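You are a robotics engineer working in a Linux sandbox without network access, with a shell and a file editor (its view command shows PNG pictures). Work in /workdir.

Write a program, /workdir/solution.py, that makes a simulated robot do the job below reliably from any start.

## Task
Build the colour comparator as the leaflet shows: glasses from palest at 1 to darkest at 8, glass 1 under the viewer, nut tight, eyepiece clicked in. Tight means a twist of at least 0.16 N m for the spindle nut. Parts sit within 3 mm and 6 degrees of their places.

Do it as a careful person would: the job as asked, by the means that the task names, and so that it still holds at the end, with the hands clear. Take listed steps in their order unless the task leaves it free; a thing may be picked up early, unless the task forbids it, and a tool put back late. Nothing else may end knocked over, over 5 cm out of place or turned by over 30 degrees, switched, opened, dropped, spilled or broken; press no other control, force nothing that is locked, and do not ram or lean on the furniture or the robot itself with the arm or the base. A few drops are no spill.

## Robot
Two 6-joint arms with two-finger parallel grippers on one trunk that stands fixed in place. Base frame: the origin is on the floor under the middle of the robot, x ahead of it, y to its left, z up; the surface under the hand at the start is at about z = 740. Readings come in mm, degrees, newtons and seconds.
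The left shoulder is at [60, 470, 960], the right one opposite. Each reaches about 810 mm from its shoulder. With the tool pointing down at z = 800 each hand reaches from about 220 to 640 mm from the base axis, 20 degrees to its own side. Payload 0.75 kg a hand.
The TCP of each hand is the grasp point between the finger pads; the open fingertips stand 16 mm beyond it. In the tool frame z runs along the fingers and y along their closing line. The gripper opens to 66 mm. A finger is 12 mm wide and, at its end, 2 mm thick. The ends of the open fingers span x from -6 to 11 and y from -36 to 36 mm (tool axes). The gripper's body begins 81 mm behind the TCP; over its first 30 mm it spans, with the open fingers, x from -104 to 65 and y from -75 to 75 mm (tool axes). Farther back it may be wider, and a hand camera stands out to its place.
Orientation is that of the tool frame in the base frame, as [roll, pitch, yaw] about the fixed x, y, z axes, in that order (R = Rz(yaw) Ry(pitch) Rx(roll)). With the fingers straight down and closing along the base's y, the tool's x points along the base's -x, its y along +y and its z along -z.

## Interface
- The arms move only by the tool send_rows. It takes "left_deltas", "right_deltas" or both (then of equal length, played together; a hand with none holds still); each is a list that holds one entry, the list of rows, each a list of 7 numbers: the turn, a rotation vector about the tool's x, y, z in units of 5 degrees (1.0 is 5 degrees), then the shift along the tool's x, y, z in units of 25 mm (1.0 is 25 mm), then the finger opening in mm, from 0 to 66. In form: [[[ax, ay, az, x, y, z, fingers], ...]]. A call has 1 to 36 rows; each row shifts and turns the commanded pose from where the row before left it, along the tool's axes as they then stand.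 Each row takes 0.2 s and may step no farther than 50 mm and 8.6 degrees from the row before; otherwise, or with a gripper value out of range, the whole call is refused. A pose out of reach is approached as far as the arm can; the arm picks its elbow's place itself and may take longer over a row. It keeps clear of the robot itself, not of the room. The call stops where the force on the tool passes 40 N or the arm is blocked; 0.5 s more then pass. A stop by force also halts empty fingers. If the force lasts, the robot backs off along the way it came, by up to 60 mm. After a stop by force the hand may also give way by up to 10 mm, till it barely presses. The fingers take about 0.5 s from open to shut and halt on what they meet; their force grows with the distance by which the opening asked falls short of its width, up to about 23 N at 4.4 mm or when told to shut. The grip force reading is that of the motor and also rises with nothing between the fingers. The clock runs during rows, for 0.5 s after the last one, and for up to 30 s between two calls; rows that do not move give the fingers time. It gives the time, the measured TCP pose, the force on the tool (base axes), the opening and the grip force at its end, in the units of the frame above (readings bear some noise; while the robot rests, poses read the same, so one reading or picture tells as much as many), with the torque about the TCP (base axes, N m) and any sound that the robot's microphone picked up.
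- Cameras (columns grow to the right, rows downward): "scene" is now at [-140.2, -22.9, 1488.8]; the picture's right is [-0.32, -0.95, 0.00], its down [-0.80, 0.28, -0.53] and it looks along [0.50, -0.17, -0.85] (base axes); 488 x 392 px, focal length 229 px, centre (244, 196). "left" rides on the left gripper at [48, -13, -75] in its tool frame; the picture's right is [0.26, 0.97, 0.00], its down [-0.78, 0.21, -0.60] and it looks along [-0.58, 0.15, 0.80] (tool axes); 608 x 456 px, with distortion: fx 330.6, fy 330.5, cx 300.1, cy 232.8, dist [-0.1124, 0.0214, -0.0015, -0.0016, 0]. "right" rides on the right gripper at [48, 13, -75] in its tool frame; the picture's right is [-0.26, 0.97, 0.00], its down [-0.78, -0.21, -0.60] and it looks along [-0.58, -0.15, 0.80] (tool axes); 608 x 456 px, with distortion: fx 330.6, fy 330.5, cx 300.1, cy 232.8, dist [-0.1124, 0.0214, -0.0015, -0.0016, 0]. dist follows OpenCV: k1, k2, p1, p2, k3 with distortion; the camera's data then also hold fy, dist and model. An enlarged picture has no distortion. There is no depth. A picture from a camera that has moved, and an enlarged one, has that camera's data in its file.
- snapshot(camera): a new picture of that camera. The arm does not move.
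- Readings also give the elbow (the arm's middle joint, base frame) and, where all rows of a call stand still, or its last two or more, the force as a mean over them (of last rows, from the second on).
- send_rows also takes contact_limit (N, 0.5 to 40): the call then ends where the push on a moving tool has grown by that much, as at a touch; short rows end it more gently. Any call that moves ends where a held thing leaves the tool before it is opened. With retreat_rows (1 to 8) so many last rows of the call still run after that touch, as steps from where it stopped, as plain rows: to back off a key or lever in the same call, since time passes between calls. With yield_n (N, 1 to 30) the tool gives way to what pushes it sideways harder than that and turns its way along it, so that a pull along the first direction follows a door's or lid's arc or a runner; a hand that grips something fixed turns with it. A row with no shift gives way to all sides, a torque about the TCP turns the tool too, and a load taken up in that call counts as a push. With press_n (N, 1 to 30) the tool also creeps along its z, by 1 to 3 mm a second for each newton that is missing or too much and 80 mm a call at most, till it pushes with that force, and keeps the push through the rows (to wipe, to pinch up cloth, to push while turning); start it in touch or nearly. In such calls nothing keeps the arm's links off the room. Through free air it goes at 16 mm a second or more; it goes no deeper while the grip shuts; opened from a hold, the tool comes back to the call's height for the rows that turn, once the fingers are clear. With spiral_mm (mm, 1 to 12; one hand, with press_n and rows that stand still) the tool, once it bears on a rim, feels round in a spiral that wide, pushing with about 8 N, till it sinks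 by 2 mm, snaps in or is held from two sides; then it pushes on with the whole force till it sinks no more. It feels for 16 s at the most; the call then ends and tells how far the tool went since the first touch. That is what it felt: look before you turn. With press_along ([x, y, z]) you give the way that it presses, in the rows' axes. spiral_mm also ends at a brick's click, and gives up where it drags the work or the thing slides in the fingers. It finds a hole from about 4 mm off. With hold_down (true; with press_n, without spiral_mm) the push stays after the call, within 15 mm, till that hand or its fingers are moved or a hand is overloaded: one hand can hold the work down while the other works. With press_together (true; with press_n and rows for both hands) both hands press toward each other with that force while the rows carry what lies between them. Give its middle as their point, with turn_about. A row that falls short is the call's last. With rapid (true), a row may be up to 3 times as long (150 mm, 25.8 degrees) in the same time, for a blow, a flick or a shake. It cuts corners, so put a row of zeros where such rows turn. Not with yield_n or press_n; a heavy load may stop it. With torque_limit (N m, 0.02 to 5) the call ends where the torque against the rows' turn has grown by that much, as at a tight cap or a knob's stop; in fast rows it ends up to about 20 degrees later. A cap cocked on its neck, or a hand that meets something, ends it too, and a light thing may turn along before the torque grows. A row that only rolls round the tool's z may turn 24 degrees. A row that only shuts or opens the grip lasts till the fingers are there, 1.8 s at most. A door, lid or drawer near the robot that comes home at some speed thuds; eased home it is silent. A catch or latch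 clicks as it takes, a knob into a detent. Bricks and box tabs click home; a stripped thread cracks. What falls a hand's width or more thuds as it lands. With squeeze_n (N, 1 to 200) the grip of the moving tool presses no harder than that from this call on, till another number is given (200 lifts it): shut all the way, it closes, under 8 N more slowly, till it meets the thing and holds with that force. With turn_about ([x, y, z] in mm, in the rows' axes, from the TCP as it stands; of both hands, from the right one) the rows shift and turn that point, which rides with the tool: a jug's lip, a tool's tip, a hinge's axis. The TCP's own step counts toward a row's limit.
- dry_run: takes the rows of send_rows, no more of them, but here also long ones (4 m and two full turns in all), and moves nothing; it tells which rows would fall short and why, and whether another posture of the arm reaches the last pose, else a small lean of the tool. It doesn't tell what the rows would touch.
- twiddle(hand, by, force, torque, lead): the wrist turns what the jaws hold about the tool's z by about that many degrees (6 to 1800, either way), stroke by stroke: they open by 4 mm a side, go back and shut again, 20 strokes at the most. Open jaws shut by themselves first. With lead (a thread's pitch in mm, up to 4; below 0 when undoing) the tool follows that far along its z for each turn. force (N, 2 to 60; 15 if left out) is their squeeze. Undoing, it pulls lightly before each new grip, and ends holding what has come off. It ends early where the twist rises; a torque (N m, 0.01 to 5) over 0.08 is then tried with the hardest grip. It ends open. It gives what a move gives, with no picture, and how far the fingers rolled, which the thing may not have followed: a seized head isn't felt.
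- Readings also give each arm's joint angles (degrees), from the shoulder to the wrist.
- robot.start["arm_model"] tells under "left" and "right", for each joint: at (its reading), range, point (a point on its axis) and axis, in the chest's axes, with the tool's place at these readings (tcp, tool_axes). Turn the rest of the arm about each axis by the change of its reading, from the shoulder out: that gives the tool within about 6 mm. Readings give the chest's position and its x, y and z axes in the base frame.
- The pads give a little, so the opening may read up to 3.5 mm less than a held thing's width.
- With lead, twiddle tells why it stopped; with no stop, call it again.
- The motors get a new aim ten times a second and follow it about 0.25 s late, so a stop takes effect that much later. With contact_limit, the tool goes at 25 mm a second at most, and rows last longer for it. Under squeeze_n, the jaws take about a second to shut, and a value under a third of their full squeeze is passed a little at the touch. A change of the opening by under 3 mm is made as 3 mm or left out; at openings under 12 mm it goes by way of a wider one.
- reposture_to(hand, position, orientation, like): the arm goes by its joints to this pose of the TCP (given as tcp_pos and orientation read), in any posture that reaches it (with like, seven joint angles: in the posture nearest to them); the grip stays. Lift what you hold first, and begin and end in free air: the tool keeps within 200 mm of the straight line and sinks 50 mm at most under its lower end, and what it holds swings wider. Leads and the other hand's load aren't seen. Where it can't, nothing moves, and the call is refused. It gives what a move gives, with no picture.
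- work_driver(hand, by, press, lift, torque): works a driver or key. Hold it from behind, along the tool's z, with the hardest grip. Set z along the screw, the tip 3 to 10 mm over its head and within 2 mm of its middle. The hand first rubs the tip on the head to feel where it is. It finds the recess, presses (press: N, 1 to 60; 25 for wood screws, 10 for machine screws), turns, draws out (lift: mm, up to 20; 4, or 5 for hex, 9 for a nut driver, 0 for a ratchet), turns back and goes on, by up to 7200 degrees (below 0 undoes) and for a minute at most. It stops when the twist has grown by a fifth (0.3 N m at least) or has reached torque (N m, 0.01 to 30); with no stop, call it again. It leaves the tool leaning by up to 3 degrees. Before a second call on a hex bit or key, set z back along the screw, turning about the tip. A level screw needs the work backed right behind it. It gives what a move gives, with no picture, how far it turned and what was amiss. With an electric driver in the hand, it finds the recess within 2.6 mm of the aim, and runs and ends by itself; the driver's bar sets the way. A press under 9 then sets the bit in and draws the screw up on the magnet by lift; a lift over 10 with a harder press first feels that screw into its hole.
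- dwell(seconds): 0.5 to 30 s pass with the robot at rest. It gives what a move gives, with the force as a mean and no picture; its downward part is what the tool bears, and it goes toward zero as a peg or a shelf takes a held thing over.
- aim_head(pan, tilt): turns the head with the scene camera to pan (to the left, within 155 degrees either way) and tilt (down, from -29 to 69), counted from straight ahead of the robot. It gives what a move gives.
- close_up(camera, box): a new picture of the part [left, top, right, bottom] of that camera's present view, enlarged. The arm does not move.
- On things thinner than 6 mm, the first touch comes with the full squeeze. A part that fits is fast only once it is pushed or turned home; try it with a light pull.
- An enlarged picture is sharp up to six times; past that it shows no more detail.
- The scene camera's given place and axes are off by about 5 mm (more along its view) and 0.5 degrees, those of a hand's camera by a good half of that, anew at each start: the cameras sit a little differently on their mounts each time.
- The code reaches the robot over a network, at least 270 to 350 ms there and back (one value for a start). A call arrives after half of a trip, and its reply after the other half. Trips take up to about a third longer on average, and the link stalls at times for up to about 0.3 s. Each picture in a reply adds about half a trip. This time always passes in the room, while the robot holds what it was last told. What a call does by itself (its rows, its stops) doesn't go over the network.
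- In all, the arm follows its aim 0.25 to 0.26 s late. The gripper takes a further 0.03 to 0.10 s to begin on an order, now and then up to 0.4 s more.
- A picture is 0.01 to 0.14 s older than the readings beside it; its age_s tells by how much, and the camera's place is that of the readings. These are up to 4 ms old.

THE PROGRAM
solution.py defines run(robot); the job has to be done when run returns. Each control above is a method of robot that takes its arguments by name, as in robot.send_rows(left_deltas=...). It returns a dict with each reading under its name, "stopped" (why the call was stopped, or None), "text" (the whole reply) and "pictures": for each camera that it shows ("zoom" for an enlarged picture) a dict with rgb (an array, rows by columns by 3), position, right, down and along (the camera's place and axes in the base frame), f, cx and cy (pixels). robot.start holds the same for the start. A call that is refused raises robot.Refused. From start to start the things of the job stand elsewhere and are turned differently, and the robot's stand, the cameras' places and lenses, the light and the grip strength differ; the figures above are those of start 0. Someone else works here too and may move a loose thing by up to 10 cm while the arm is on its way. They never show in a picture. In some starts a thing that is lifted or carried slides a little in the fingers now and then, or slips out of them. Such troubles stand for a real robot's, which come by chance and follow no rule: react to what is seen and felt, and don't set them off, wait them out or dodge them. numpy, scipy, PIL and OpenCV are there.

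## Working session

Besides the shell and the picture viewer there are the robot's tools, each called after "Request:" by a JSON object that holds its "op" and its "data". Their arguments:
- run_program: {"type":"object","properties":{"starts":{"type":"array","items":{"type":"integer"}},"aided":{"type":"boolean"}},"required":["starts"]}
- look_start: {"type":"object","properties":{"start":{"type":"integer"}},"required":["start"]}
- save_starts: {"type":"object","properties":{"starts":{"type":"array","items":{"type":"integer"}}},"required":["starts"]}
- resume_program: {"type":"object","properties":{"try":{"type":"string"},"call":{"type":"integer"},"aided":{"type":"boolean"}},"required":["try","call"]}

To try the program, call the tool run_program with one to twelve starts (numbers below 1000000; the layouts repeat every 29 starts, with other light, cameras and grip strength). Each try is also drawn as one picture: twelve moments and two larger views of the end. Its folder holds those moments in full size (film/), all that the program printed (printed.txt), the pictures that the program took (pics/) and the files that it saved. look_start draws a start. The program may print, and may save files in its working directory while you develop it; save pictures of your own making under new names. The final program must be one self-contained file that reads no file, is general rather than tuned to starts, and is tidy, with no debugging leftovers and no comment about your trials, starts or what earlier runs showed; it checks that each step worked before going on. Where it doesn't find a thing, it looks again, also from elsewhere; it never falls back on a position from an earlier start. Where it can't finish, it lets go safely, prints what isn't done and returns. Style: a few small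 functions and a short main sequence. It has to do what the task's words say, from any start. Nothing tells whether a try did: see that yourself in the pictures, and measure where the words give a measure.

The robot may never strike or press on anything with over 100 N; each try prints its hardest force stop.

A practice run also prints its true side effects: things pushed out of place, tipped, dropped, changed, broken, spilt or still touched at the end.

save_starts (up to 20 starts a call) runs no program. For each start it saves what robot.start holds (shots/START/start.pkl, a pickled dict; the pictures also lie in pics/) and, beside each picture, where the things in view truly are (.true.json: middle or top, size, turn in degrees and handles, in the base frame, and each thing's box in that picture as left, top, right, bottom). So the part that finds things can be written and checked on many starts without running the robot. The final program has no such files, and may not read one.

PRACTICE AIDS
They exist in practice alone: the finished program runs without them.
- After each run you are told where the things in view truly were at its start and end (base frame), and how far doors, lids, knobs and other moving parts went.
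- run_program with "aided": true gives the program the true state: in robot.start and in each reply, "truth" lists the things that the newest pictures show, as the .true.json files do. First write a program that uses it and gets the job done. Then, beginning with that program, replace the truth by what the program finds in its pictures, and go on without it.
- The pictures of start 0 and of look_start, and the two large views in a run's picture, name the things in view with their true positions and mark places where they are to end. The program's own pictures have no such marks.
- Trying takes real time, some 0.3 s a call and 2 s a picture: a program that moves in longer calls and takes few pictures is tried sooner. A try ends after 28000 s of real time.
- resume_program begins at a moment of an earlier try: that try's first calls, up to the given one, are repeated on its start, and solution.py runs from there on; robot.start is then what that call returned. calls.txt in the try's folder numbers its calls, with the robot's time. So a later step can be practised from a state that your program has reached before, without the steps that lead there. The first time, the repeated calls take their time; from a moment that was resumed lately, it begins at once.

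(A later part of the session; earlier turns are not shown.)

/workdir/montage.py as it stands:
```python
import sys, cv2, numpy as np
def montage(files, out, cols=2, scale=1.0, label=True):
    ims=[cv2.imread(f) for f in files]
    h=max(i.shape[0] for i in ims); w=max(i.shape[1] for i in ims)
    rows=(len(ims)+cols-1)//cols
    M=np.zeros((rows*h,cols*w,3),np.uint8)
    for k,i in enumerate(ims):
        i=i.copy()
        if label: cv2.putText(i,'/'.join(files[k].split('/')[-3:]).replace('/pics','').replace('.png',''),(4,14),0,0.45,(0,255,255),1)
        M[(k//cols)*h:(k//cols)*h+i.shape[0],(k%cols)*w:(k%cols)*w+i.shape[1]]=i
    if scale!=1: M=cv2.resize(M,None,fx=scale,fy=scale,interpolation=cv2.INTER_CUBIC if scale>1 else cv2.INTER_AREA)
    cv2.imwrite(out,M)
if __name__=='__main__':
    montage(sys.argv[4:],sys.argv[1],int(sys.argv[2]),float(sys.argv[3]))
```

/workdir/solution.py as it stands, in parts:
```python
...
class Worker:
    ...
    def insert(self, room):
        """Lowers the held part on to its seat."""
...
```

Request:
{"op": "run_program", "data": {"starts": [110,111,112,113,114,116,117,118,120,121,122,123]}}

```text
start 110: the program ran to its end; ended at 1569 s after 919 calls; force stops 0; side effects: none; picture: runs/048_start110/film.png
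truly, at the start (base frame, mm): comparator base middle [482.0, 3.0, 792.0], turned -92.0 degrees; daylight filter middle [319.0, -196.0, 746.0], turned 134.0 degrees; colour wheel middle [661.0, 218.0, 750.0], turned 82.0 degrees; white glass standard middle [636.0, -85.0, 747.0], turned -135.0 degrees; cream glass standard middle [358.0, 424.0, 747.0], turned -78.0 degrees; yellow glass standard middle [456.0, 140.0, 747.0], turned -17.0 degrees; gold glass standard middle [461.0, 235.0, 747.0], turned -153.0 degrees; red glass standard middle [377.0, 182.0, 747.0], turned -36.0 degrees; brown glass standard middle [350.0, 94.0, 747.0], turned 164.0 degrees; black glass standard middle [352.0, 225.0, 747.0], turned 2.0 degrees; wheel cover middle [449.0, -230.0, 748.0], turned 2.0 degrees; sample cell middle [591.0, -185.0, 777.0], turned 38.0 degrees; light shield middle [294.0, -91.0, 775.0], turned -96.0 degrees; prism viewer middle [369.0, -384.0, 753.0], turned 179.0 degrees; spindle nut middle [352.0, -86.0, 748.0], turned 98.0 degrees; eyepiece middle [585.0, -311.0, 754.0], turned -177.0 degrees
truly, at the end (base frame, mm): comparator base middle [414.0, -74.0, 792.0], turned -80.0 degrees; daylight filter middle [415.0, -76.0, 776.0], turned 150.0 degrees; colour wheel middle [407.0, -35.0, 795.0], turned -80.0 degrees; white glass standard middle [414.0, -76.0, 796.0], turned -4.0 degrees; cream glass standard middle [383.0, -69.0, 796.0], turned 7.0 degrees; yellow glass standard middle [366.0, -41.0, 796.0], turned -40.0 degrees; gold glass standard middle [373.0, -10.0, 796.0], turned -151.0 degrees; red glass standard middle [431.0, 0.0, 796.0], turned 7.0 degrees; brown glass standard middle [449.0, -28.0, 796.0], turned 142.0 degrees; black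 glass standard middle [441.0, -59.0, 796.0], turned -73.0 degrees; wheel cover middle [408.0, -35.0, 812.0], turned 52.0 degrees; light shield middle [424.0, -124.0, 810.0], turned -114.0 degrees; prism viewer middle [422.0, -115.0, 848.0], turned -81.0 degrees; spindle nut middle [408.0, -34.0, 828.0], turned 158.0 degrees; eyepiece middle [421.0, -109.0, 871.0], turned -73.0 degrees
The colour comparator is built.

start 111: the program ran to its end; ended at 1686 s after 990 calls; force stops 0; side effects: none; picture: runs/048_start111/film.png
truly, at the start (base frame, mm): comparator base middle [577.0, -85.0, 792.0], turned -80.0 degrees; daylight filter middle [434.0, -180.0, 746.0], turned -77.0 degrees; colour wheel middle [599.0, 211.0, 750.0], turned -81.0 degrees; white glass standard middle [424.0, 332.0, 747.0], turned 0.0 degrees; cream glass standard middle [589.0, 337.0, 747.0], turned -87.0 degrees; yellow glass standard middle [497.0, 104.0, 747.0], turned -87.0 degrees; gold glass standard middle [434.0, 100.0, 747.0], turned 23.0 degrees; orange glass standard middle [349.0, 298.0, 747.0], turned -172.0 degrees; red glass standard middle [545.0, 320.0, 747.0], turned 155.0 degrees; brown glass standard middle [461.0, 234.0, 747.0], turned -16.0 degrees; wheel cover middle [638.0, -300.0, 748.0], turned -15.0 degrees; sample cell middle [450.0, -112.0, 777.0], turned -6.0 degrees; light shield middle [444.0, -241.0, 775.0], turned 13.0 degrees; prism viewer middle [439.0, -437.0, 753.0], turned -174.0 degrees; spindle nut middle [378.0, -16.0, 748.0], turned -146.0 degrees; eyepiece middle [460.0, -330.0, 754.0], turned -166.0 degrees
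truly, at the end (base frame, mm): comparator base middle [456.0, -101.0, 792.0], turned -39.0 degrees; daylight filter middle [458.0, -101.0, 776.0], turned 174.0 degrees; colour wheel middle [426.0, -76.0, 795.0], turned -39.0 degrees; white glass standard middle [457.0, -102.0, 796.0], turned 160.0 degrees; cream glass standard middle [430.0, -117.0, 796.0], turned 134.0 degrees; yellow glass standard middle [399.0, -108.0, 796.0], turned -17.0 degrees; gold glass standard middle [384.0, -80.0, 796.0], turned -42.0 degrees; orange glass standard middle [392.0, -49.0, 796.0], turned -131.0 degrees; red glass standard middle [421.0, -34.0, 796.0], turned 122.0 degrees; brown glass standard middle [451.0, -43.0, 796.0], turned 17.0 degrees; black glass standard middle [467.0, -71.0, 796.0], turned -42.0 degrees; wheel cover middle [426.0, -75.0, 812.0], turned -74.0 degrees; sample cell middle [497.0, -133.0, 800.0], turned 15.0 degrees; light shield middle [496.0, -133.0, 810.0], turned 4.0 degrees; prism viewer middle [489.0, -127.0, 848.0], turned -40.0 degrees; spindle nut middle [426.0, -75.0, 828.0], turned 178.0 degrees
Trouble: the viewer does not sit right.
The colour comparator is built.

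start 112: the program ran to its end; ended at 1275 s after 736 calls; force stops 0; side effects: none; picture: runs/048_start112/film.png
truly, at the start (base frame, mm): comparator base middle [468.0, -54.0, 792.0], turned -86.0 degrees; daylight filter middle [453.0, -271.0, 746.0], turned -132.0 degrees; colour wheel middle [610.0, 182.0, 750.0], turned -7.0 degrees; white glass standard middle [419.0, 270.0, 747.0], turned 67.0 degrees; cream glass standard middle [598.0, -9.0, 747.0], turned -44.0 degrees; yellow glass standard middle [351.0, 292.0, 747.0], turned -33.0 degrees; gold glass standard middle [434.0, 211.0, 747.0], turned -10.0 degrees; orange glass standard middle [512.0, 268.0, 747.0], turned 0.0 degrees; red glass standard middle [555.0, 279.0, 747.0], turned -59.0 degrees; brown glass standard middle [383.0, 90.0, 747.0], turned -158.0 degrees; black glass standard middle [598.0, -105.0, 747.0], turned 89.0 degrees; wheel cover middle [560.0, -270.0, 748.0], turned -87.0 degrees; sample cell middle [663.0, -169.0, 777.0], turned -117.0 degrees; light shield middle [491.0, -439.0, 775.0], turned 95.0 degrees; prism viewer middle [379.0, -402.0, 753.0], turned 90.0 degrees; spindle nut middle [348.0, -180.0, 748.0], turned -66.0 degrees
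truly, at the end (base frame, mm): comparator base middle [417.0, -81.0, 792.0], turned -71.0 degrees; daylight filter middle [418.0, -83.0, 776.0], turned -84.0 degrees; colour wheel middle [405.0, -44.0, 795.0], turned -71.0 degrees; white glass standard middle [418.0, -84.0, 796.0], turned -15.0 degrees; cream glass standard middle [387.0, -81.0, 796.0], turned -23.0 degrees; yellow glass standard middle [366.0, -57.0, 796.0], turned -136.0 degrees; gold glass standard middle [367.0, -25.0, 796.0], turned -7.0 degrees; orange glass standard middle [391.0, -4.0, 796.0], turned -62.0 degrees; red glass standard middle [423.0, -6.0, 796.0], turned -83.0 degrees; brown glass standard middle [444.0, -30.0, 796.0], turned 140.0 degrees; wheel cover middle [404.0, -44.0, 812.0], turned -99.0 degrees; light shield middle [434.0, -131.0, 810.0], turned 142.0 degrees; prism viewer middle [431.0, -121.0, 848.0], turned -72.0 degrees; spindle nut middle [405.0, -43.0, 828.0], turned -37.0 degrees; eyepiece middle [429.0, -115.0, 871.0], turned 96.0 degrees
Trouble: the shield is not where it was.
The colour comparator is built.

start 113: the program ran to its end; ended at 1429 s after 813 calls; force stops 0; side effects: none; picture: runs/048_start113/film.png
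truly, at the start (base frame, mm): comparator base middle [485.0, 160.0, 792.0], turned -90.0 degrees; daylight filter middle [359.0, 283.0, 746.0], turned 11.0 degrees; colour wheel middle [502.0, 414.0, 750.0], turned -82.0 degrees; white glass standard middle [339.0, 99.0, 747.0], turned 94.0 degrees; cream glass standard middle [318.0, 342.0, 747.0], turned -45.0 degrees; yellow glass standard middle [483.0, 302.0, 747.0], turned -143.0 degrees; gold glass standard middle [299.0, 168.0, 747.0], turned 32.0 degrees; orange glass standard middle [378.0, 160.0, 747.0], turned -52.0 degrees; brown glass standard middle [631.0, 202.0, 747.0], turned -131.0 degrees; black glass standard middle [310.0, 428.0, 747.0], turned 18.0 degrees; wheel cover middle [588.0, -142.0, 748.0], turned 175.0 degrees; sample cell middle [512.0, -313.0, 777.0], turned -107.0 degrees; light shield middle [407.0, -179.0, 775.0], turned 158.0 degrees; prism viewer middle [302.0, -230.0, 753.0], turned -99.0 degrees; spindle nut middle [327.0, 215.0, 748.0], turned -168.0 degrees; eyepiece middle [463.0, -62.0, 754.0], turned -135.0 degrees
truly, at the end (base frame, mm): comparator base middle [484.0, 161.0, 792.0], turned -90.0 degrees; daylight filter middle [484.0, 159.0, 776.0], turned -8.0 degrees; colour wheel middle [484.0, 201.0, 795.0], turned -90.0 degrees; white glass standard middle [484.0, 160.0, 796.0], turned 105.0 degrees; cream glass standard middle [454.0, 172.0, 796.0], turned -49.0 degrees; yellow glass standard middle [442.0, 202.0, 796.0], turned -122.0 degrees; gold glass standard middle [454.0, 231.0, 796.0], turned 65.0 degrees; orange glass standard middle [484.0, 243.0, 796.0], turned -12.0 degrees; red glass standard middle [514.0, 231.0, 796.0], turned -20.0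 degrees; brown glass standard middle [526.0, 202.0, 796.0], turned 110.0 degrees; black glass standard middle [514.0, 172.0, 796.0], turned 84.0 degrees; wheel cover middle [484.0, 201.0, 812.0], turned -110.0 degrees; light shield middle [485.0, 108.0, 810.0], turned -172.0 degrees; prism viewer middle [485.0, 118.0, 848.0], turned -91.0 degrees; spindle nut middle [484.0, 201.0, 828.0], turned -139.0 degrees; eyepiece middle [485.0, 124.0, 871.0], turned 179.0 degrees
Trouble: stopped in row 6 (right hand): the held thing left the tool; the commanded pose is now the measured one.
The colour comparator is built.

start 114: the program ran to its end; ended at 1398 s after 841 calls; force stops 0; side effects: none; picture: runs/048_start114/film.png
truly, at the start (base frame, mm): comparator base middle [535.0, -202.0, 792.0], turned -77.0 degrees; daylight filter middle [680.0, -178.0, 746.0], turned -44.0 degrees; colour wheel middle [586.0, 24.0, 750.0], turned 86.0 degrees; white glass standard middle [432.0, -54.0, 747.0], turned 171.0 degrees; cream glass standard middle [458.0, 44.0, 747.0], turned 104.0 degrees; yellow glass standard middle [429.0, 1.0, 747.0], turned 102.0 degrees; gold glass standard middle [427.0, 277.0, 747.0], turned -158.0 degrees; orange glass standard middle [345.0, -131.0, 747.0], turned -63.0 degrees; red glass standard middle [512.0, 135.0, 747.0], turned -40.0 degrees; brown glass standard middle [367.0, -35.0, 747.0], turned -59.0 degrees; black glass standard middle [402.0, -109.0, 747.0], turned 161.0 degrees; wheel cover middle [588.0, -528.0, 748.0], turned -6.0 degrees; sample cell middle [390.0, -234.0, 777.0], turned -47.0 degrees; light shield middle [384.0, -338.0, 775.0], turned 176.0 degrees; prism viewer middle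 [364.0, -573.0, 753.0], turned -143.0 degrees; spindle nut middle [448.0, -371.0, 748.0], turned -28.0 degrees
truly, at the end (base frame, mm): comparator base middle [532.0, -204.0, 792.0], turned -75.0 degrees; daylight filter middle [532.0, -206.0, 776.0], turned 23.0 degrees; colour wheel middle [522.0, -166.0, 795.0], turned -75.0 degrees; white glass standard middle [532.0, -206.0, 796.0], turned 179.0 degrees; cream glass standard middle [500.0, -202.0, 796.0], turned 54.0 degrees; yellow glass standard middle [481.0, -176.0, 796.0], turned 50.0 degrees; gold glass standard middle [486.0, -144.0, 796.0], turned 171.0 degrees; orange glass standard middle [511.0, -124.0, 796.0], turned -89.0 degrees; red glass standard middle [543.0, -129.0, 796.0], turned -79.0 degrees; brown glass standard middle [562.0, -155.0, 796.0], turned 121.0 degrees; black glass standard middle [558.0, -186.0, 796.0], turned 172.0 degrees; wheel cover middle [522.0, -165.0, 812.0], turned 79.0 degrees; sample cell middle [545.0, -254.0, 800.0], turned -32.0 degrees; light shield middle [545.0, -254.0, 810.0], turned -149.0 degrees; prism viewer middle [543.0, -245.0, 848.0], turned -75.0 degrees; spindle nut middle [521.0, -165.0, 828.0], turned 26.0 degrees
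Trouble: the filter does not go in.
The colour comparator is built.

start 116: the program ran to its end; ended at 1350 s after 769 calls; force stops 0; side effects: none; picture: runs/048_start116/film.png
truly, at the start (base frame, mm): comparator base middle [475.0, -150.0, 792.0], turned -91.0 degrees; daylight filter middle [561.0, -309.0, 746.0], turned -147.0 degrees; colour wheel middle [576.0, 190.0, 750.0], turned -11.0 degrees; white glass standard middle [420.0, 84.0, 747.0], turned -101.0 degrees; cream glass standard middle [395.0, 131.0, 747.0], turned 144.0 degrees; yellow glass standard middle [347.0, 207.0, 747.0], turned 98.0 degrees; gold glass standard middle [548.0, 89.0, 747.0], turned -7.0 degrees; orange glass standard middle [311.0, 265.0, 747.0], turned -155.0 degrees; red glass standard middle [423.0, 31.0, 747.0], turned 32.0 degrees; brown glass standard middle [340.0, -21.0, 747.0], turned -164.0 degrees; black glass standard middle [413.0, 264.0, 747.0], turned -106.0 degrees; wheel cover middle [516.0, -495.0, 748.0], turned 86.0 degrees; sample cell middle [319.0, -115.0, 777.0], turned 134.0 degrees; light shield middle [533.0, -390.0, 775.0], turned 163.0 degrees; prism viewer middle [358.0, -400.0, 753.0], turned 91.0 degrees; spindle nut middle [350.0, -236.0, 748.0], turned -151.0 degrees
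truly, at the end (base frame, mm): comparator base middle [473.0, -149.0, 792.0], turned -90.0 degrees; colour wheel middle [473.0, -110.0, 795.0], turned -91.0 degrees; white glass standard middle [473.0, -151.0, 796.0], turned -162.0 degrees; cream glass standard middle [443.0, -138.0, 796.0], turned -2.0 degrees; yellow glass standard middle [431.0, -109.0, 796.0], turned -71.0 degrees; gold glass standard middle [444.0, -79.0, 796.0], turned -22.0 degrees; orange glass standard middle [473.0, -67.0, 796.0], turned 46.0 degrees; red glass standard middle [503.0, -80.0, 796.0], turned 26.0 degrees; brown glass standard middle [515.0, -109.0, 796.0], turned 178.0 degrees; black glass standard middle [503.0, -139.0, 796.0], turned -151.0 degrees; wheel cover middle [474.0, -109.0, 812.0], turned 127.0 degrees; sample cell middle [474.0, -201.0, 800.0], turned 125.0 degrees; light shield middle [474.0, -202.0, 810.0], turned 154.0 degrees; prism viewer middle [473.0, -193.0, 848.0], turned -89.0 degrees; spindle nut middle [473.0, -109.0, 828.0], turned -114.0 degrees; eyepiece middle [473.0, -186.0, 871.0], turned 47.0 degrees
Trouble: the cream does not go in.
The colour comparator is built.

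start 117: the program ran to its end; ended at 1393 s after 785 calls; force stops 1, the hardest at 40 N; side effects: none; picture: runs/048_start117/film.png
truly, at the start (base frame, mm): comparator base middle [444.0, 11.0, 792.0], turned 89.0 degrees; daylight filter middle [440.0, -152.0, 746.0], turned 25.0 degrees; colour wheel middle [527.0, 246.0, 750.0], turned -175.0 degrees; cream glass standard middle [372.0, 164.0, 747.0], turned -149.0 degrees; yellow glass standard middle [312.0, 360.0, 747.0], turned -99.0 degrees; red glass standard middle [284.0, 428.0, 747.0], turned 145.0 degrees; brown glass standard middle [409.0, 284.0, 747.0], turned -82.0 degrees; black glass standard middle [392.0, 354.0, 747.0], turned -176.0 degrees; wheel cover middle [507.0, -302.0, 748.0], turned 127.0 degrees; sample cell middle [286.0, 38.0, 777.0], turned 94.0 degrees; light shield middle [556.0, -156.0, 775.0], turned 128.0 degrees; prism viewer middle [318.0, -224.0, 753.0], turned 13.0 degrees; spindle nut middle [265.0, -117.0, 748.0], turned -99.0 degrees; eyepiece middle [369.0, -350.0, 754.0], turned -111.0 degrees; colour comparator leaflet middle [748.0, -58.0, 873.0], turned -85.0 degrees
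truly, at the end (base frame, mm): comparator base middle [406.0, -3.0, 792.0], turned 72.0 degrees; colour wheel middle [394.0, -40.0, 795.0], turned 72.0 degrees; white glass standard middle [407.0, -1.0, 796.0], turned -94.0 degrees; cream glass standard middle [431.0, -22.0, 796.0], turned -125.0 degrees; yellow glass standard middle [433.0, -54.0, 796.0], turned -49.0 degrees; gold glass standard middle [412.0, -78.0, 796.0], turned -138.0 degrees; orange glass standard middle [380.0, -80.0, 796.0], turned -164.0 degrees; red glass standard middle [356.0, -59.0, 796.0], turned -41.0 degrees; brown glass standard middle [354.0, -28.0, 796.0], turned -170.0 degrees; black glass standard middle [375.0, -3.0, 796.0], turned 151.0 degrees; wheel cover middle [393.0, -41.0, 812.0], turned 158.0 degrees; light shield middle [422.0, 46.0, 810.0], turned 151.0 degrees; prism viewer middle [419.0, 38.0, 848.0], turned 71.0 degrees; spindle nut middle [393.0, -41.0, 828.0], turned -71.0 degrees; eyepiece middle [417.0, 31.0, 871.0], turned -97.0 degrees; red-capped vial middle [360.0, -895.0, 756.0], turned -86.0 degrees
Trouble: the cream is not where it was.
Trouble: stopped in row 3 (right hand): the force on the tool passed its limit at 40 N (the readings are from after the stop); the commanded pose is now the measured one.
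The colour comparator is built.

start 118: the program ran to its end; ended at 1350 s after 769 calls; force stops 0; side effects: none; picture: runs/048_start118/film.png
truly, at the start (base frame, mm): comparator base middle [539.0, -58.0, 792.0], turned -180.0 degrees; daylight filter middle [364.0, -286.0, 746.0], turned -45.0 degrees; colour wheel middle [649.0, 115.0, 750.0], turned -167.0 degrees; white glass standard middle [533.0, 70.0, 747.0], turned -178.0 degrees; cream glass standard middle [385.0, 157.0, 747.0], turned 167.0 degrees; yellow glass standard middle [291.0, 126.0, 747.0], turned -86.0 degrees; gold glass standard middle [519.0, 253.0, 747.0], turned -133.0 degrees; orange glass standard middle [391.0, 48.0, 747.0], turned 93.0 degrees; red glass standard middle [470.0, 77.0, 747.0], turned -161.0 degrees; brown glass standard middle [511.0, 151.0, 747.0], turned 169.0 degrees; black glass standard middle [403.0, 218.0, 747.0], turned 113.0 degrees; wheel cover middle [559.0, -377.0, 748.0], turned 169.0 degrees; sample cell middle [486.0, -206.0, 777.0], turned 146.0 degrees; light shield middle [436.0, -283.0, 775.0], turned 131.0 degrees; prism viewer middle [334.0, -381.0, 753.0], turned -23.0 degrees; spindle nut middle [336.0, -203.0, 748.0], turned -147.0 degrees
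truly, at the end (base frame, mm): comparator base middle [456.0, -88.0, 792.0], turned 160.0 degrees; colour wheel middle [493.0, -102.0, 795.0], turned 160.0 degrees; white glass standard middle [455.0, -88.0, 796.0], turned -170.0 degrees; cream glass standard middle [476.0, -64.0, 796.0], turned -108.0 degrees; yellow glass standard middle [508.0, -63.0, 796.0], turned -108.0 degrees; gold glass standard middle [532.0, -85.0, 796.0], turned 103.0 degrees; orange glass standard middle [533.0, -116.0, 796.0], turned 64.0 degrees; red glass standard middle [512.0, -140.0, 796.0], turned -76.0 degrees; brown glass standard middle [480.0, -141.0, 796.0], turned 120.0 degrees; black glass standard middle [456.0, -120.0, 796.0], turned -47.0 degrees; wheel cover middle [493.0, -102.0, 812.0], turned 168.0 degrees; light shield middle [407.0, -71.0, 810.0], turned 152.0 degrees; prism viewer middle [415.0, -74.0, 848.0], turned 159.0 degrees; spindle nut middle [493.0, -102.0, 828.0], turned -137.0 degrees; eyepiece middle [421.0, -76.0, 871.0], turned 39.0 degrees
The colour comparator is built.

start 120: the program ran to its end; ended at 1291 s after 727 calls; force stops 0; side effects: none; picture: runs/048_start120/film.png
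truly, at the start (base frame, mm): comparator base middle [493.0, -80.0, 792.0], turned -87.0 degrees; daylight filter middle [626.0, 43.0, 746.0], turned -138.0 degrees; colour wheel middle [575.0, 205.0, 750.0], turned -110.0 degrees; white glass standard middle [364.0, 376.0, 747.0], turned 24.0 degrees; cream glass standard middle [358.0, 134.0, 747.0], turned 47.0 degrees; yellow glass standard middle [395.0, 76.0, 747.0], turned -10.0 degrees; gold glass standard middle [391.0, 217.0, 747.0], turned -6.0 degrees; orange glass standard middle [312.0, 307.0, 747.0], turned 132.0 degrees; red glass standard middle [351.0, 16.0, 747.0], turned 123.0 degrees; black glass standard middle [422.0, 307.0, 747.0], turned 36.0 degrees; wheel cover middle [580.0, -333.0, 748.0], turned -121.0 degrees; sample cell middle [617.0, -219.0, 777.0], turned -171.0 degrees; light shield middle [315.0, -131.0, 775.0], turned 49.0 degrees; prism viewer middle [320.0, -387.0, 753.0], turned -81.0 degrees; spindle nut middle [319.0, -242.0, 748.0], turned 122.0 degrees; eyepiece middle [391.0, -242.0, 760.0], turned -71.0 degrees
truly, at the end (base frame, mm): comparator base middle [457.0, -103.0, 792.0], turned -75.0 degrees; daylight filter middle [457.0, -104.0, 776.0], turned 167.0 degrees; colour wheel middle [446.0, -65.0, 795.0], turned -75.0 degrees; white glass standard middle [457.0, -105.0, 796.0], turned 154.0 degrees; cream glass standard middle [425.0, -101.0, 796.0], turned -163.0 degrees; yellow glass standard middle [406.0, -76.0, 796.0], turned -148.0 degrees; gold glass standard middle [410.0, -44.0, 796.0], turned 33.0 degrees; orange glass standard middle [435.0, -24.0, 796.0], turned -21.0 degrees; red glass standard middle [467.0, -28.0, 796.0], turned 127.0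 degrees; brown glass standard middle [487.0, -53.0, 796.0], turned 170.0 degrees; black glass standard middle [483.0, -85.0, 796.0], turned -157.0 degrees; wheel cover middle [447.0, -65.0, 812.0], turned -107.0 degrees; light shield middle [470.0, -154.0, 810.0], turned 43.0 degrees; prism viewer middle [467.0, -145.0, 848.0], turned -74.0 degrees; spindle nut middle [447.0, -64.0, 828.0], turned 145.0 degrees; eyepiece middle [465.0, -139.0, 871.0], turned -65.0 degrees
Trouble: the yellow is not where it was.
The colour comparator is built.

start 121: the program ran to its end; ended at 1567 s after 913 calls; force stops 0; side effects: none; picture: runs/048_start121/film.png
truly, at the start (base frame, mm): comparator base middle [515.0, -128.0, 792.0], turned -96.0 degrees; daylight filter middle [366.0, -223.0, 746.0], turned 66.0 degrees; colour wheel middle [573.0, 197.0, 750.0], turned -158.0 degrees; white glass standard middle [391.0, 281.0, 747.0], turned 130.0 degrees; cream glass standard middle [500.0, 17.0, 747.0], turned -80.0 degrees; yellow glass standard middle [364.0, 116.0, 747.0], turned 1.0 degrees; gold glass standard middle [375.0, 30.0, 747.0], turned -83.0 degrees; orange glass standard middle [396.0, -27.0, 747.0], turned 33.0 degrees; brown glass standard middle [470.0, 57.0, 747.0], turned -119.0 degrees; black glass standard middle [464.0, 108.0, 747.0], turned 12.0 degrees; wheel cover middle [523.0, -355.0, 748.0], turned 1.0 degrees; sample cell middle [381.0, -282.0, 777.0], turned 107.0 degrees; light shield middle [642.0, -203.0, 775.0], turned 29.0 degrees; prism viewer middle [375.0, -523.0, 753.0], turned -101.0 degrees; spindle nut middle [351.0, -111.0, 748.0], turned -73.0 degrees; eyepiece middle [517.0, -500.0, 754.0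], turned 170.0 degrees
truly, at the end (base frame, mm): comparator base middle [462.0, -151.0, 792.0], turned -87.0 degrees; daylight filter middle [462.0, -153.0, 776.0], turned 60.0 degrees; colour wheel middle [459.0, -111.0, 795.0], turned -87.0 degrees; white glass standard middle [462.0, -152.0, 796.0], turned 142.0 degrees; cream glass standard middle [432.0, -141.0, 796.0], turned -122.0 degrees; yellow glass standard middle [418.0, -112.0, 796.0], turned -36.0 degrees; gold glass standard middle [428.0, -82.0, 796.0], turned -93.0 degrees; orange glass standard middle [457.0, -68.0, 796.0], turned 38.0 degrees; red glass standard middle [487.0, -79.0, 796.0], turned -132.0 degrees; brown glass standard middle [501.0, -108.0, 796.0], turned -136.0 degrees; black glass standard middle [491.0, -138.0, 796.0], turned -20.0 degrees; wheel cover middle [460.0, -111.0, 812.0], turned 26.0 degrees; light shield middle [465.0, -203.0, 810.0], turned -65.0 degrees; prism viewer middle [463.0, -194.0, 848.0], turned -85.0 degrees; spindle nut middle [460.0, -111.0, 828.0], turned -52.0 degrees; eyepiece middle [463.0, -187.0, 871.0], turned -36.0 degrees
Trouble: the fingers do not get down round the filter.
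Trouble: the fingers do not get down round the filter.
Trouble: the fingers do not get down round the wheel.
The colour comparator is built.

start 122: the program ran to its end; ended at 1575 s after 894 calls; force stops 0; side effects: none; picture: runs/048_start122/film.png
truly, at the start (base frame, mm): comparator base middle [485.0, -90.0, 792.0], turned -90.0 degrees; daylight filter middle [334.0, 35.0, 746.0], turned -131.0 degrees; colour wheel middle [447.0, 161.0, 750.0], turned -6.0 degrees; cream glass standard middle [502.0, 69.0, 747.0], turned 70.0 degrees; yellow glass standard middle [316.0, -86.0, 747.0], turned 46.0 degrees; gold glass standard middle [628.0, 112.0, 747.0], turned 50.0 degrees; orange glass standard middle [431.0, 47.0, 747.0], turned -43.0 degrees; red glass standard middle [354.0, 278.0, 747.0], turned -7.0 degrees; brown glass standard middle [595.0, -23.0, 747.0], turned 65.0 degrees; black glass standard middle [383.0, -133.0, 747.0], turned -20.0 degrees; wheel cover middle [606.0, -290.0, 748.0], turned 169.0 degrees; sample cell middle [535.0, -497.0, 777.0], turned -113.0 degrees; light shield middle [459.0, -343.0, 775.0], turned 106.0 degrees; prism viewer middle [346.0, -378.0, 753.0], turned 93.0 degrees; spindle nut middle [362.0, -70.0, 748.0], turned -99.0 degrees; eyepiece middle [443.0, -429.0, 754.0], turned 120.0 degrees
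truly, at the end (base frame, mm): comparator base middle [436.0, -110.0, 792.0], turned -76.0 degrees; daylight filter middle [436.0, -112.0, 776.0], turned -138.0 degrees; colour wheel middle [427.0, -73.0, 795.0], turned -77.0 degrees; white glass standard middle [436.0, -113.0, 796.0], turned -75.0 degrees; cream glass standard middle [405.0, -108.0, 796.0], turned 139.0 degrees; yellow glass standard middle [386.0, -82.0, 796.0], turned 86.0 degrees; gold glass standard middle [391.0, -50.0, 796.0], turned 68.0 degrees; orange glass standard middle [417.0, -31.0, 796.0], turned -98.0 degrees; red glass standard middle [449.0, -37.0, 796.0], turned 53.0 degrees; brown glass standard middle [468.0, -62.0, 796.0], turned 133.0 degrees; black glass standard middle [463.0, -94.0, 796.0], turned 97.0 degrees; wheel cover middle [426.0, -71.0, 812.0], turned -38.0 degrees; light shield middle [449.0, -160.0, 810.0], turned 120.0 degrees; prism viewer middle [448.0, -151.0, 848.0], turned -78.0 degrees; spindle nut middle [426.0, -71.0, 828.0], turned -103.0 degrees; eyepiece middle [447.0, -145.0, 871.0], turned 98.0 degrees
Trouble: the nut is not where it was.
Trouble: the black does not go in.
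The colour comparator is built.

start 123: the program ran to its end; ended at 1402 s after 801 calls; force stops 0; side effects: none; picture: runs/048_start123/film.png
truly, at the start (base frame, mm): comparator base middle [470.0, -50.0, 792.0], turned -83.0 degrees; daylight filter middle [418.0, 142.0, 746.0], turned 102.0 degrees; colour wheel middle [552.0, 270.0, 750.0], turned -119.0 degrees; white glass standard middle [350.0, 422.0, 747.0], turned -70.0 degrees; cream glass standard middle [416.0, 272.0, 747.0], turned -150.0 degrees; yellow glass standard middle [316.0, 71.0, 747.0], turned 87.0 degrees; gold glass standard middle [333.0, 295.0, 747.0], turned -53.0 degrees; orange glass standard middle [412.0, 360.0, 747.0], turned -153.0 degrees; red glass standard middle [604.0, -81.0, 747.0], turned 56.0 degrees; brown glass standard middle [358.0, 164.0, 747.0], turned -104.0 degrees; black glass standard middle [604.0, 49.0, 747.0], turned -93.0 degrees; wheel cover middle [607.0, -309.0, 748.0], turned -146.0 degrees; sample cell middle [430.0, -316.0, 777.0], turned -70.0 degrees; light shield middle [301.0, -38.0, 775.0], turned -126.0 degrees; prism viewer middle [339.0, -455.0, 753.0], turned 97.0 degrees; spindle nut middle [383.0, -263.0, 748.0], turned -168.0 degrees
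truly, at the end (base frame, mm): comparator base middle [431.0, -92.0, 792.0], turned -71.0 degrees; daylight filter middle [432.0, -94.0, 776.0], turned 132.0 degrees; colour wheel middle [418.0, -54.0, 795.0], turned -71.0 degrees; white glass standard middle [432.0, -93.0, 796.0], turned 51.0 degrees; cream glass standard middle [400.0, -91.0, 796.0], turned 31.0 degrees; yellow glass standard middle [378.0, -67.0, 796.0], turned 119.0 degrees; gold glass standard middle [380.0, -35.0, 796.0], turned 1.0 degrees; orange glass standard middle [404.0, -14.0, 796.0], turned -41.0 degrees; red glass standard middle [436.0, -16.0, 796.0], turned -64.0 degrees; brown glass standard middle [458.0, -40.0, 796.0], turned 178.0 degrees; wheel cover middle [418.0, -54.0, 812.0], turned 158.0 degrees; light shield middle [448.0, -140.0, 810.0], turned -137.0 degrees; prism viewer middle [445.0, -131.0, 848.0], turned -72.0 degrees; spindle nut middle [418.0, -54.0, 828.0], turned -125.0 degrees; eyepiece middle [443.0, -125.0, 871.0], turned 98.0 degrees
Trouble: the orange is not where it was.
Trouble: the red does not go in.
The colour comparator is built.
```

```bash
cd /workdir; F=""; for s in 110 111 112 113 114 116 117 118 120 121 122 123; do f=$(ls runs/048_start$s/pics/*_zoom.png | sort -t/ -k4 -n | tail -1); F="$F $f"; done; python montage.py tmp/end048.png 4 0.7 $F; python - <<'E'
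import re,json,glob,os
L=[l.split() for l in open('runs/048_start117/calls.txt')]
prev=0; out=[]
for l in L:
    n,t,name=int(l[0]),float(l[1]),l[3]
    if n>100: out.append(f"{n}:{t:.0f}{name[:3]}" if name!='send_rows' else ('.' if t-prev<3.5 else '_'))
    prev=t
print(''.join(o if len(o)==1 else ' '+o+' ' for o in out))
fs=sorted(glob.glob('runs/048_start117/pics/*.png'),key=lambda f:int(os.path.basename(f).split('_')[0]))
print(' '.join(os.path.basename(f)[:-4].replace('_zoom','').replace('_scene','S') for f in fs if int(os.path.basename(f).split('_')[0])>100))
E
```

```text
......... 110:194clo ._ 113:201sna _. 116:207clo ......._ 125:223clo _ 127:227clo  128:228clo .................. 147:252clo .__ 151:264clo  152:266clo . 154:269clo ............ 167:288clo  168:290clo _ 170:295sna _. 173:303clo ......._. 183:319clo  184:319clo ........... 196:334clo ._ 199:342sna _. 202:349clo ...._ 208:362sna  209:362sna  210:363clo  211:364clo  212:364clo  213:365clo  214:365clo  215:366clo  216:366clo  217:367clo _. 220:376clo ......... 230:391clo  231:392clo ........... 243:406clo ._ 246:414sna _. 249:421clo ......._. 259:439clo  260:440clo .......... 271:453clo ._ 274:460sna _. 277:468clo ......... 287:484clo  288:484clo ........... 300:499clo ._ 303:506sna .. 306:511clo ......._.. 317:532clo  318:533clo ......... 328:545clo ._. 332:557clo _ 334:563sna .. 337:568clo ......._. 347:588clo  348:588clo .......... 359:602clo _. 362:613sna _. 365:619clo ......._. 375:636clo  376:637clo ........... 388:652clo _ 390:658sna .. 393:663clo ......._. 403:678clo  404:679clo ........... 416:693clo .__ 420:705clo  421:707clo . 423:711clo ............ 436:729clo  437:731clo _ 439:738sna .. 442:743clo ........ 451:757clo  452:758clo .................. 471:780clo _ 473:786sna _. 476:793clo ........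 485:806clo  486:806clo ............._.......... 511:842clo _ 513:850sna _. 516:860clo . 518:862clo ......_._._._._._._._._._._._._._._......... 563:1040clo _ 565:1046sna _ 567:1051clo . 569:1053clo ......... 579:1068clo  580:1069clo .............. 595:1087clo ._ 598:1093sna _ 600:1098clo . 602:1100clo ......... 612:1116clo  613:1116clo ................. 631:1139clo ._ 634:1147sna _. 637:1154clo ......._ 646:1170clo _ 648:1174clo  649:1175clo ............... 665:1197clo ........_ 675:1213sna  676:1214sna  677:1214clo  678:1215clo  679:1216clo  680:1216clo  681:1217clo  682:1217clo  683:1218clo  684:1218clo _. 687:1230clo ........ 696:1243clo . 698:1246clo  699:1247clo .............. 714:1267clo ._ 717:1278sna _. 720:1286clo ......._. 730:1304clo .......... 741:1321clo ......._ 750:1338clo  751:1339clo ............. 765:1355clo .__ 769:1367clo . 771:1369clo .......... 782:1383clo _ 784:1387clo _
101 113 114 127 131S 134 144 147 148 168 173 174 177 191 192 194S 197 208 209 222 225S 228 235S 236S 237 238 239 240 241 242 243 244 247 258 259 272 275S 278 289 290 301 305S 308 318 319 332 335S 338 349 351 361 365 368S 371 381 382 394 397S 400 410 411 424 426S 429 439 440 453 457 458 460 473 475 477S 480 489 490 510 512S 515 524 525 551 553S 556 558 606 608S 610 612 622 623 638 641S 643 645 655 656 674 677S 680 689 691 692 708 719S 720S 721 722 723 724 725 726 727 728 731 740 742 743 758 761S 764 774 785 794 795 810 814 816 827 829
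```

View /workdir/tmp/end048.png

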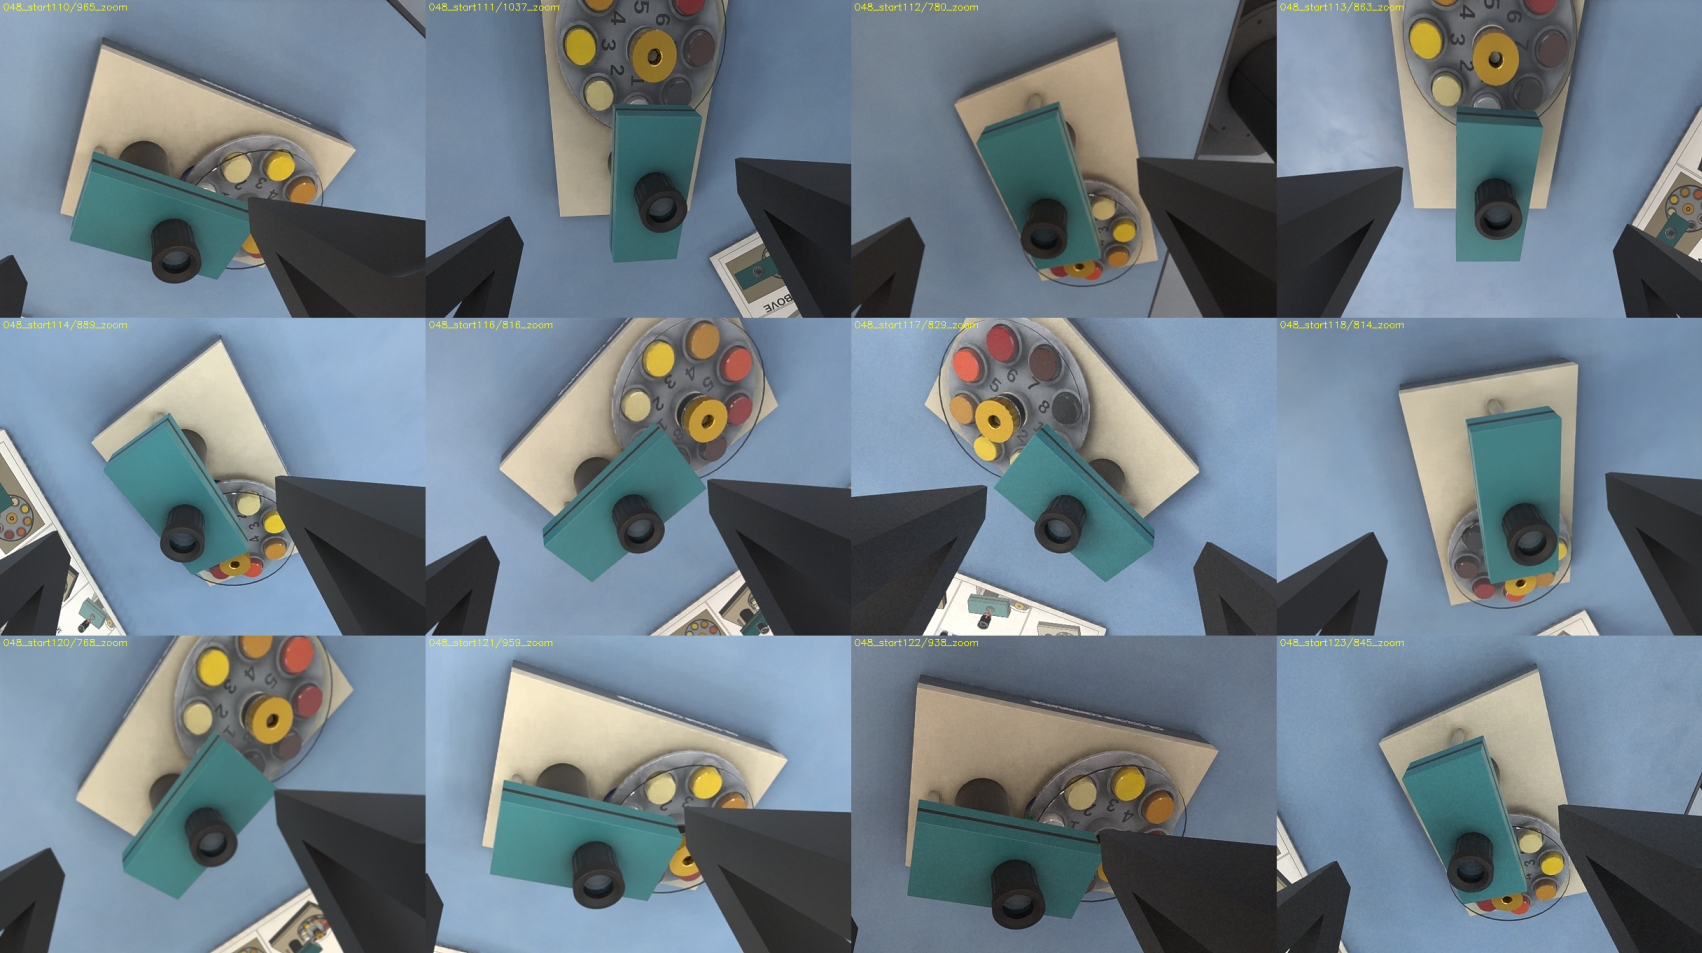

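```bash
cd /workdir && python - <<'E'
import glob,os,sys
sys.path.insert(0,'/workdir')
from montage import montage
F=[]
for s in (110,112,123):
    L=[l.split() for l in open(f'runs/048_start{s}/calls.txt')]
    shots=[l for l in L if l[3] in('snapshot','close_up')]
    fs=sorted((f for f in glob.glob(f'runs/048_start{s}/pics/*.png') if '/000_' not in f),key=lambda f:int(os.path.basename(f).split('_')[0]))
    gaps=[(float(b[1])-float(a[1]),k) for k,(a,b) in enumerate(zip(shots,shots[1:]))]
    k=max(gaps)[1]; F.append(fs[k+1+len(fs)-len(shots)])
F+=[f'runs/048_start117/pics/{n}_zoom.png' for n in (692,708,758)]
montage(F,'tmp/m.png',3,0.75); print(F)
E
cmp solution.py runs/048_start123/solution.py && echo same; grep -n "open(\|pickle\|import \|log(\|#" solution.py | grep -v "# -----" | head -40
```

```text
['runs/048_start110/pics/777_zoom.png', 'runs/048_start112/pics/585_zoom.png', 'runs/048_start123/pics/662_zoom.png', 'runs/048_start117/pics/692_zoom.png', 'runs/048_start117/pics/708_zoom.png', 'runs/048_start117/pics/758_zoom.png']
same
2:import collections
3:import contextlib
4:import functools
5:import itertools
7:import cv2
8:import numpy as np
9:from numpy.linalg import norm
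10:from scipy.spatial import ConvexHull
11:from scipy.spatial.transform import Rotation
164:NUT_DOWN = 80  # the height of the tight nut on the base
195:# By part: half its width where it is gripped and the fingertips' height there; what it sits on, where, and how deep.
215:        self.studied = self.mounted = self.checked = False  # seen loose from near by; put on its seat; seen to sit right
218:        self.handle = 16 if name == "viewer" else 0  # the viewer is held toward its post, where it needs the most push
504:FOUND = 0.52  # the share of a part's outline that has to lie on edges
741:# By part, in the order of search: its colour as a multiple of the table's, and the height and size of that patch.
748:SHEEN = 0.16  # the grey that a strongly coloured glass lacks where it mirrors something dark
793:        tint = np.log((cv2.resize(rgb, None, fx=0.25, fy=0.25, interpolation=cv2.INTER_AREA) + 10.0) / (self.table + 10))
818:        misfits = np.log([seen / np.add(colour, 0.3 - sheen) for sheen in (0, SHEEN)[:1 + (name in GLASSES[2:6])]])
869:    change = np.log(after.tone / before.tone)
952:RELAY = 4  # the cost of putting a part down on the way
1133:STROKE = 135  # how far the last joint rolls to either side when it screws
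1134:VANTAGES = [(0, 35, 0), (35, 30, 70), (-35, 30, -70), (0, 15, 140), (0, 55, 20)]  # swing, lean and spin of the hand
```

View /workdir/tmp/m.png

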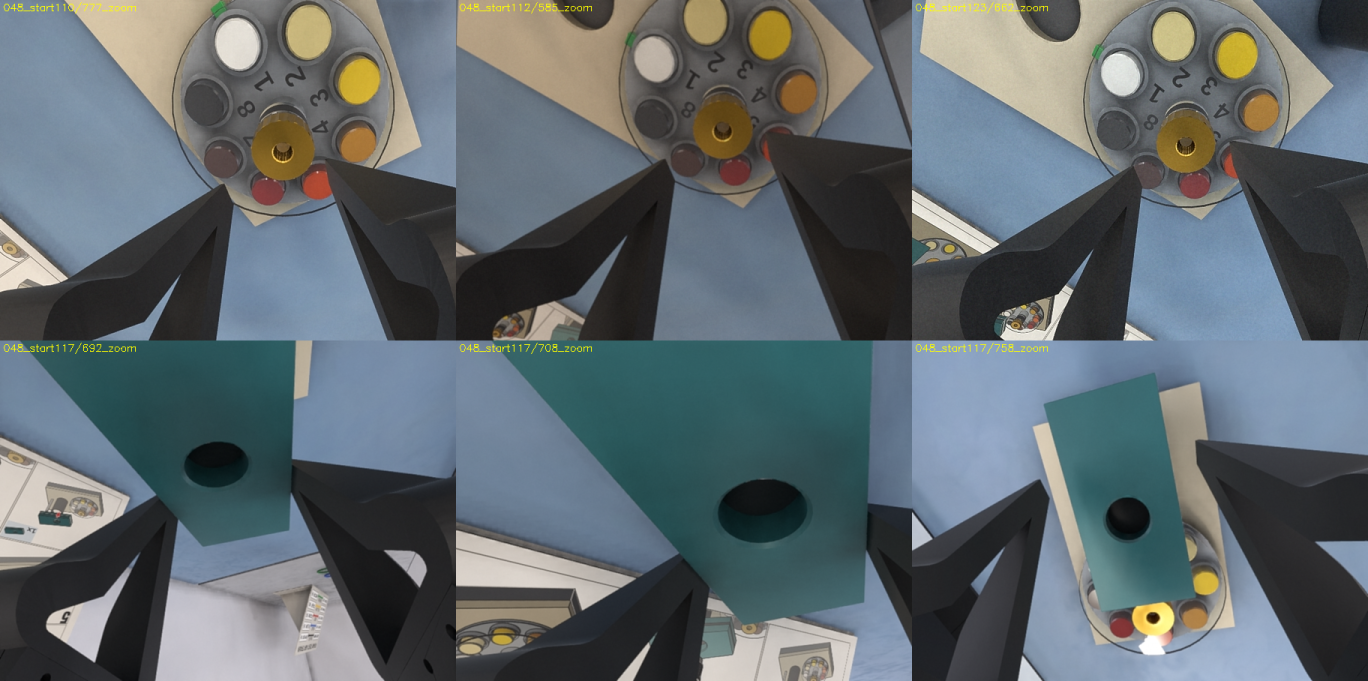

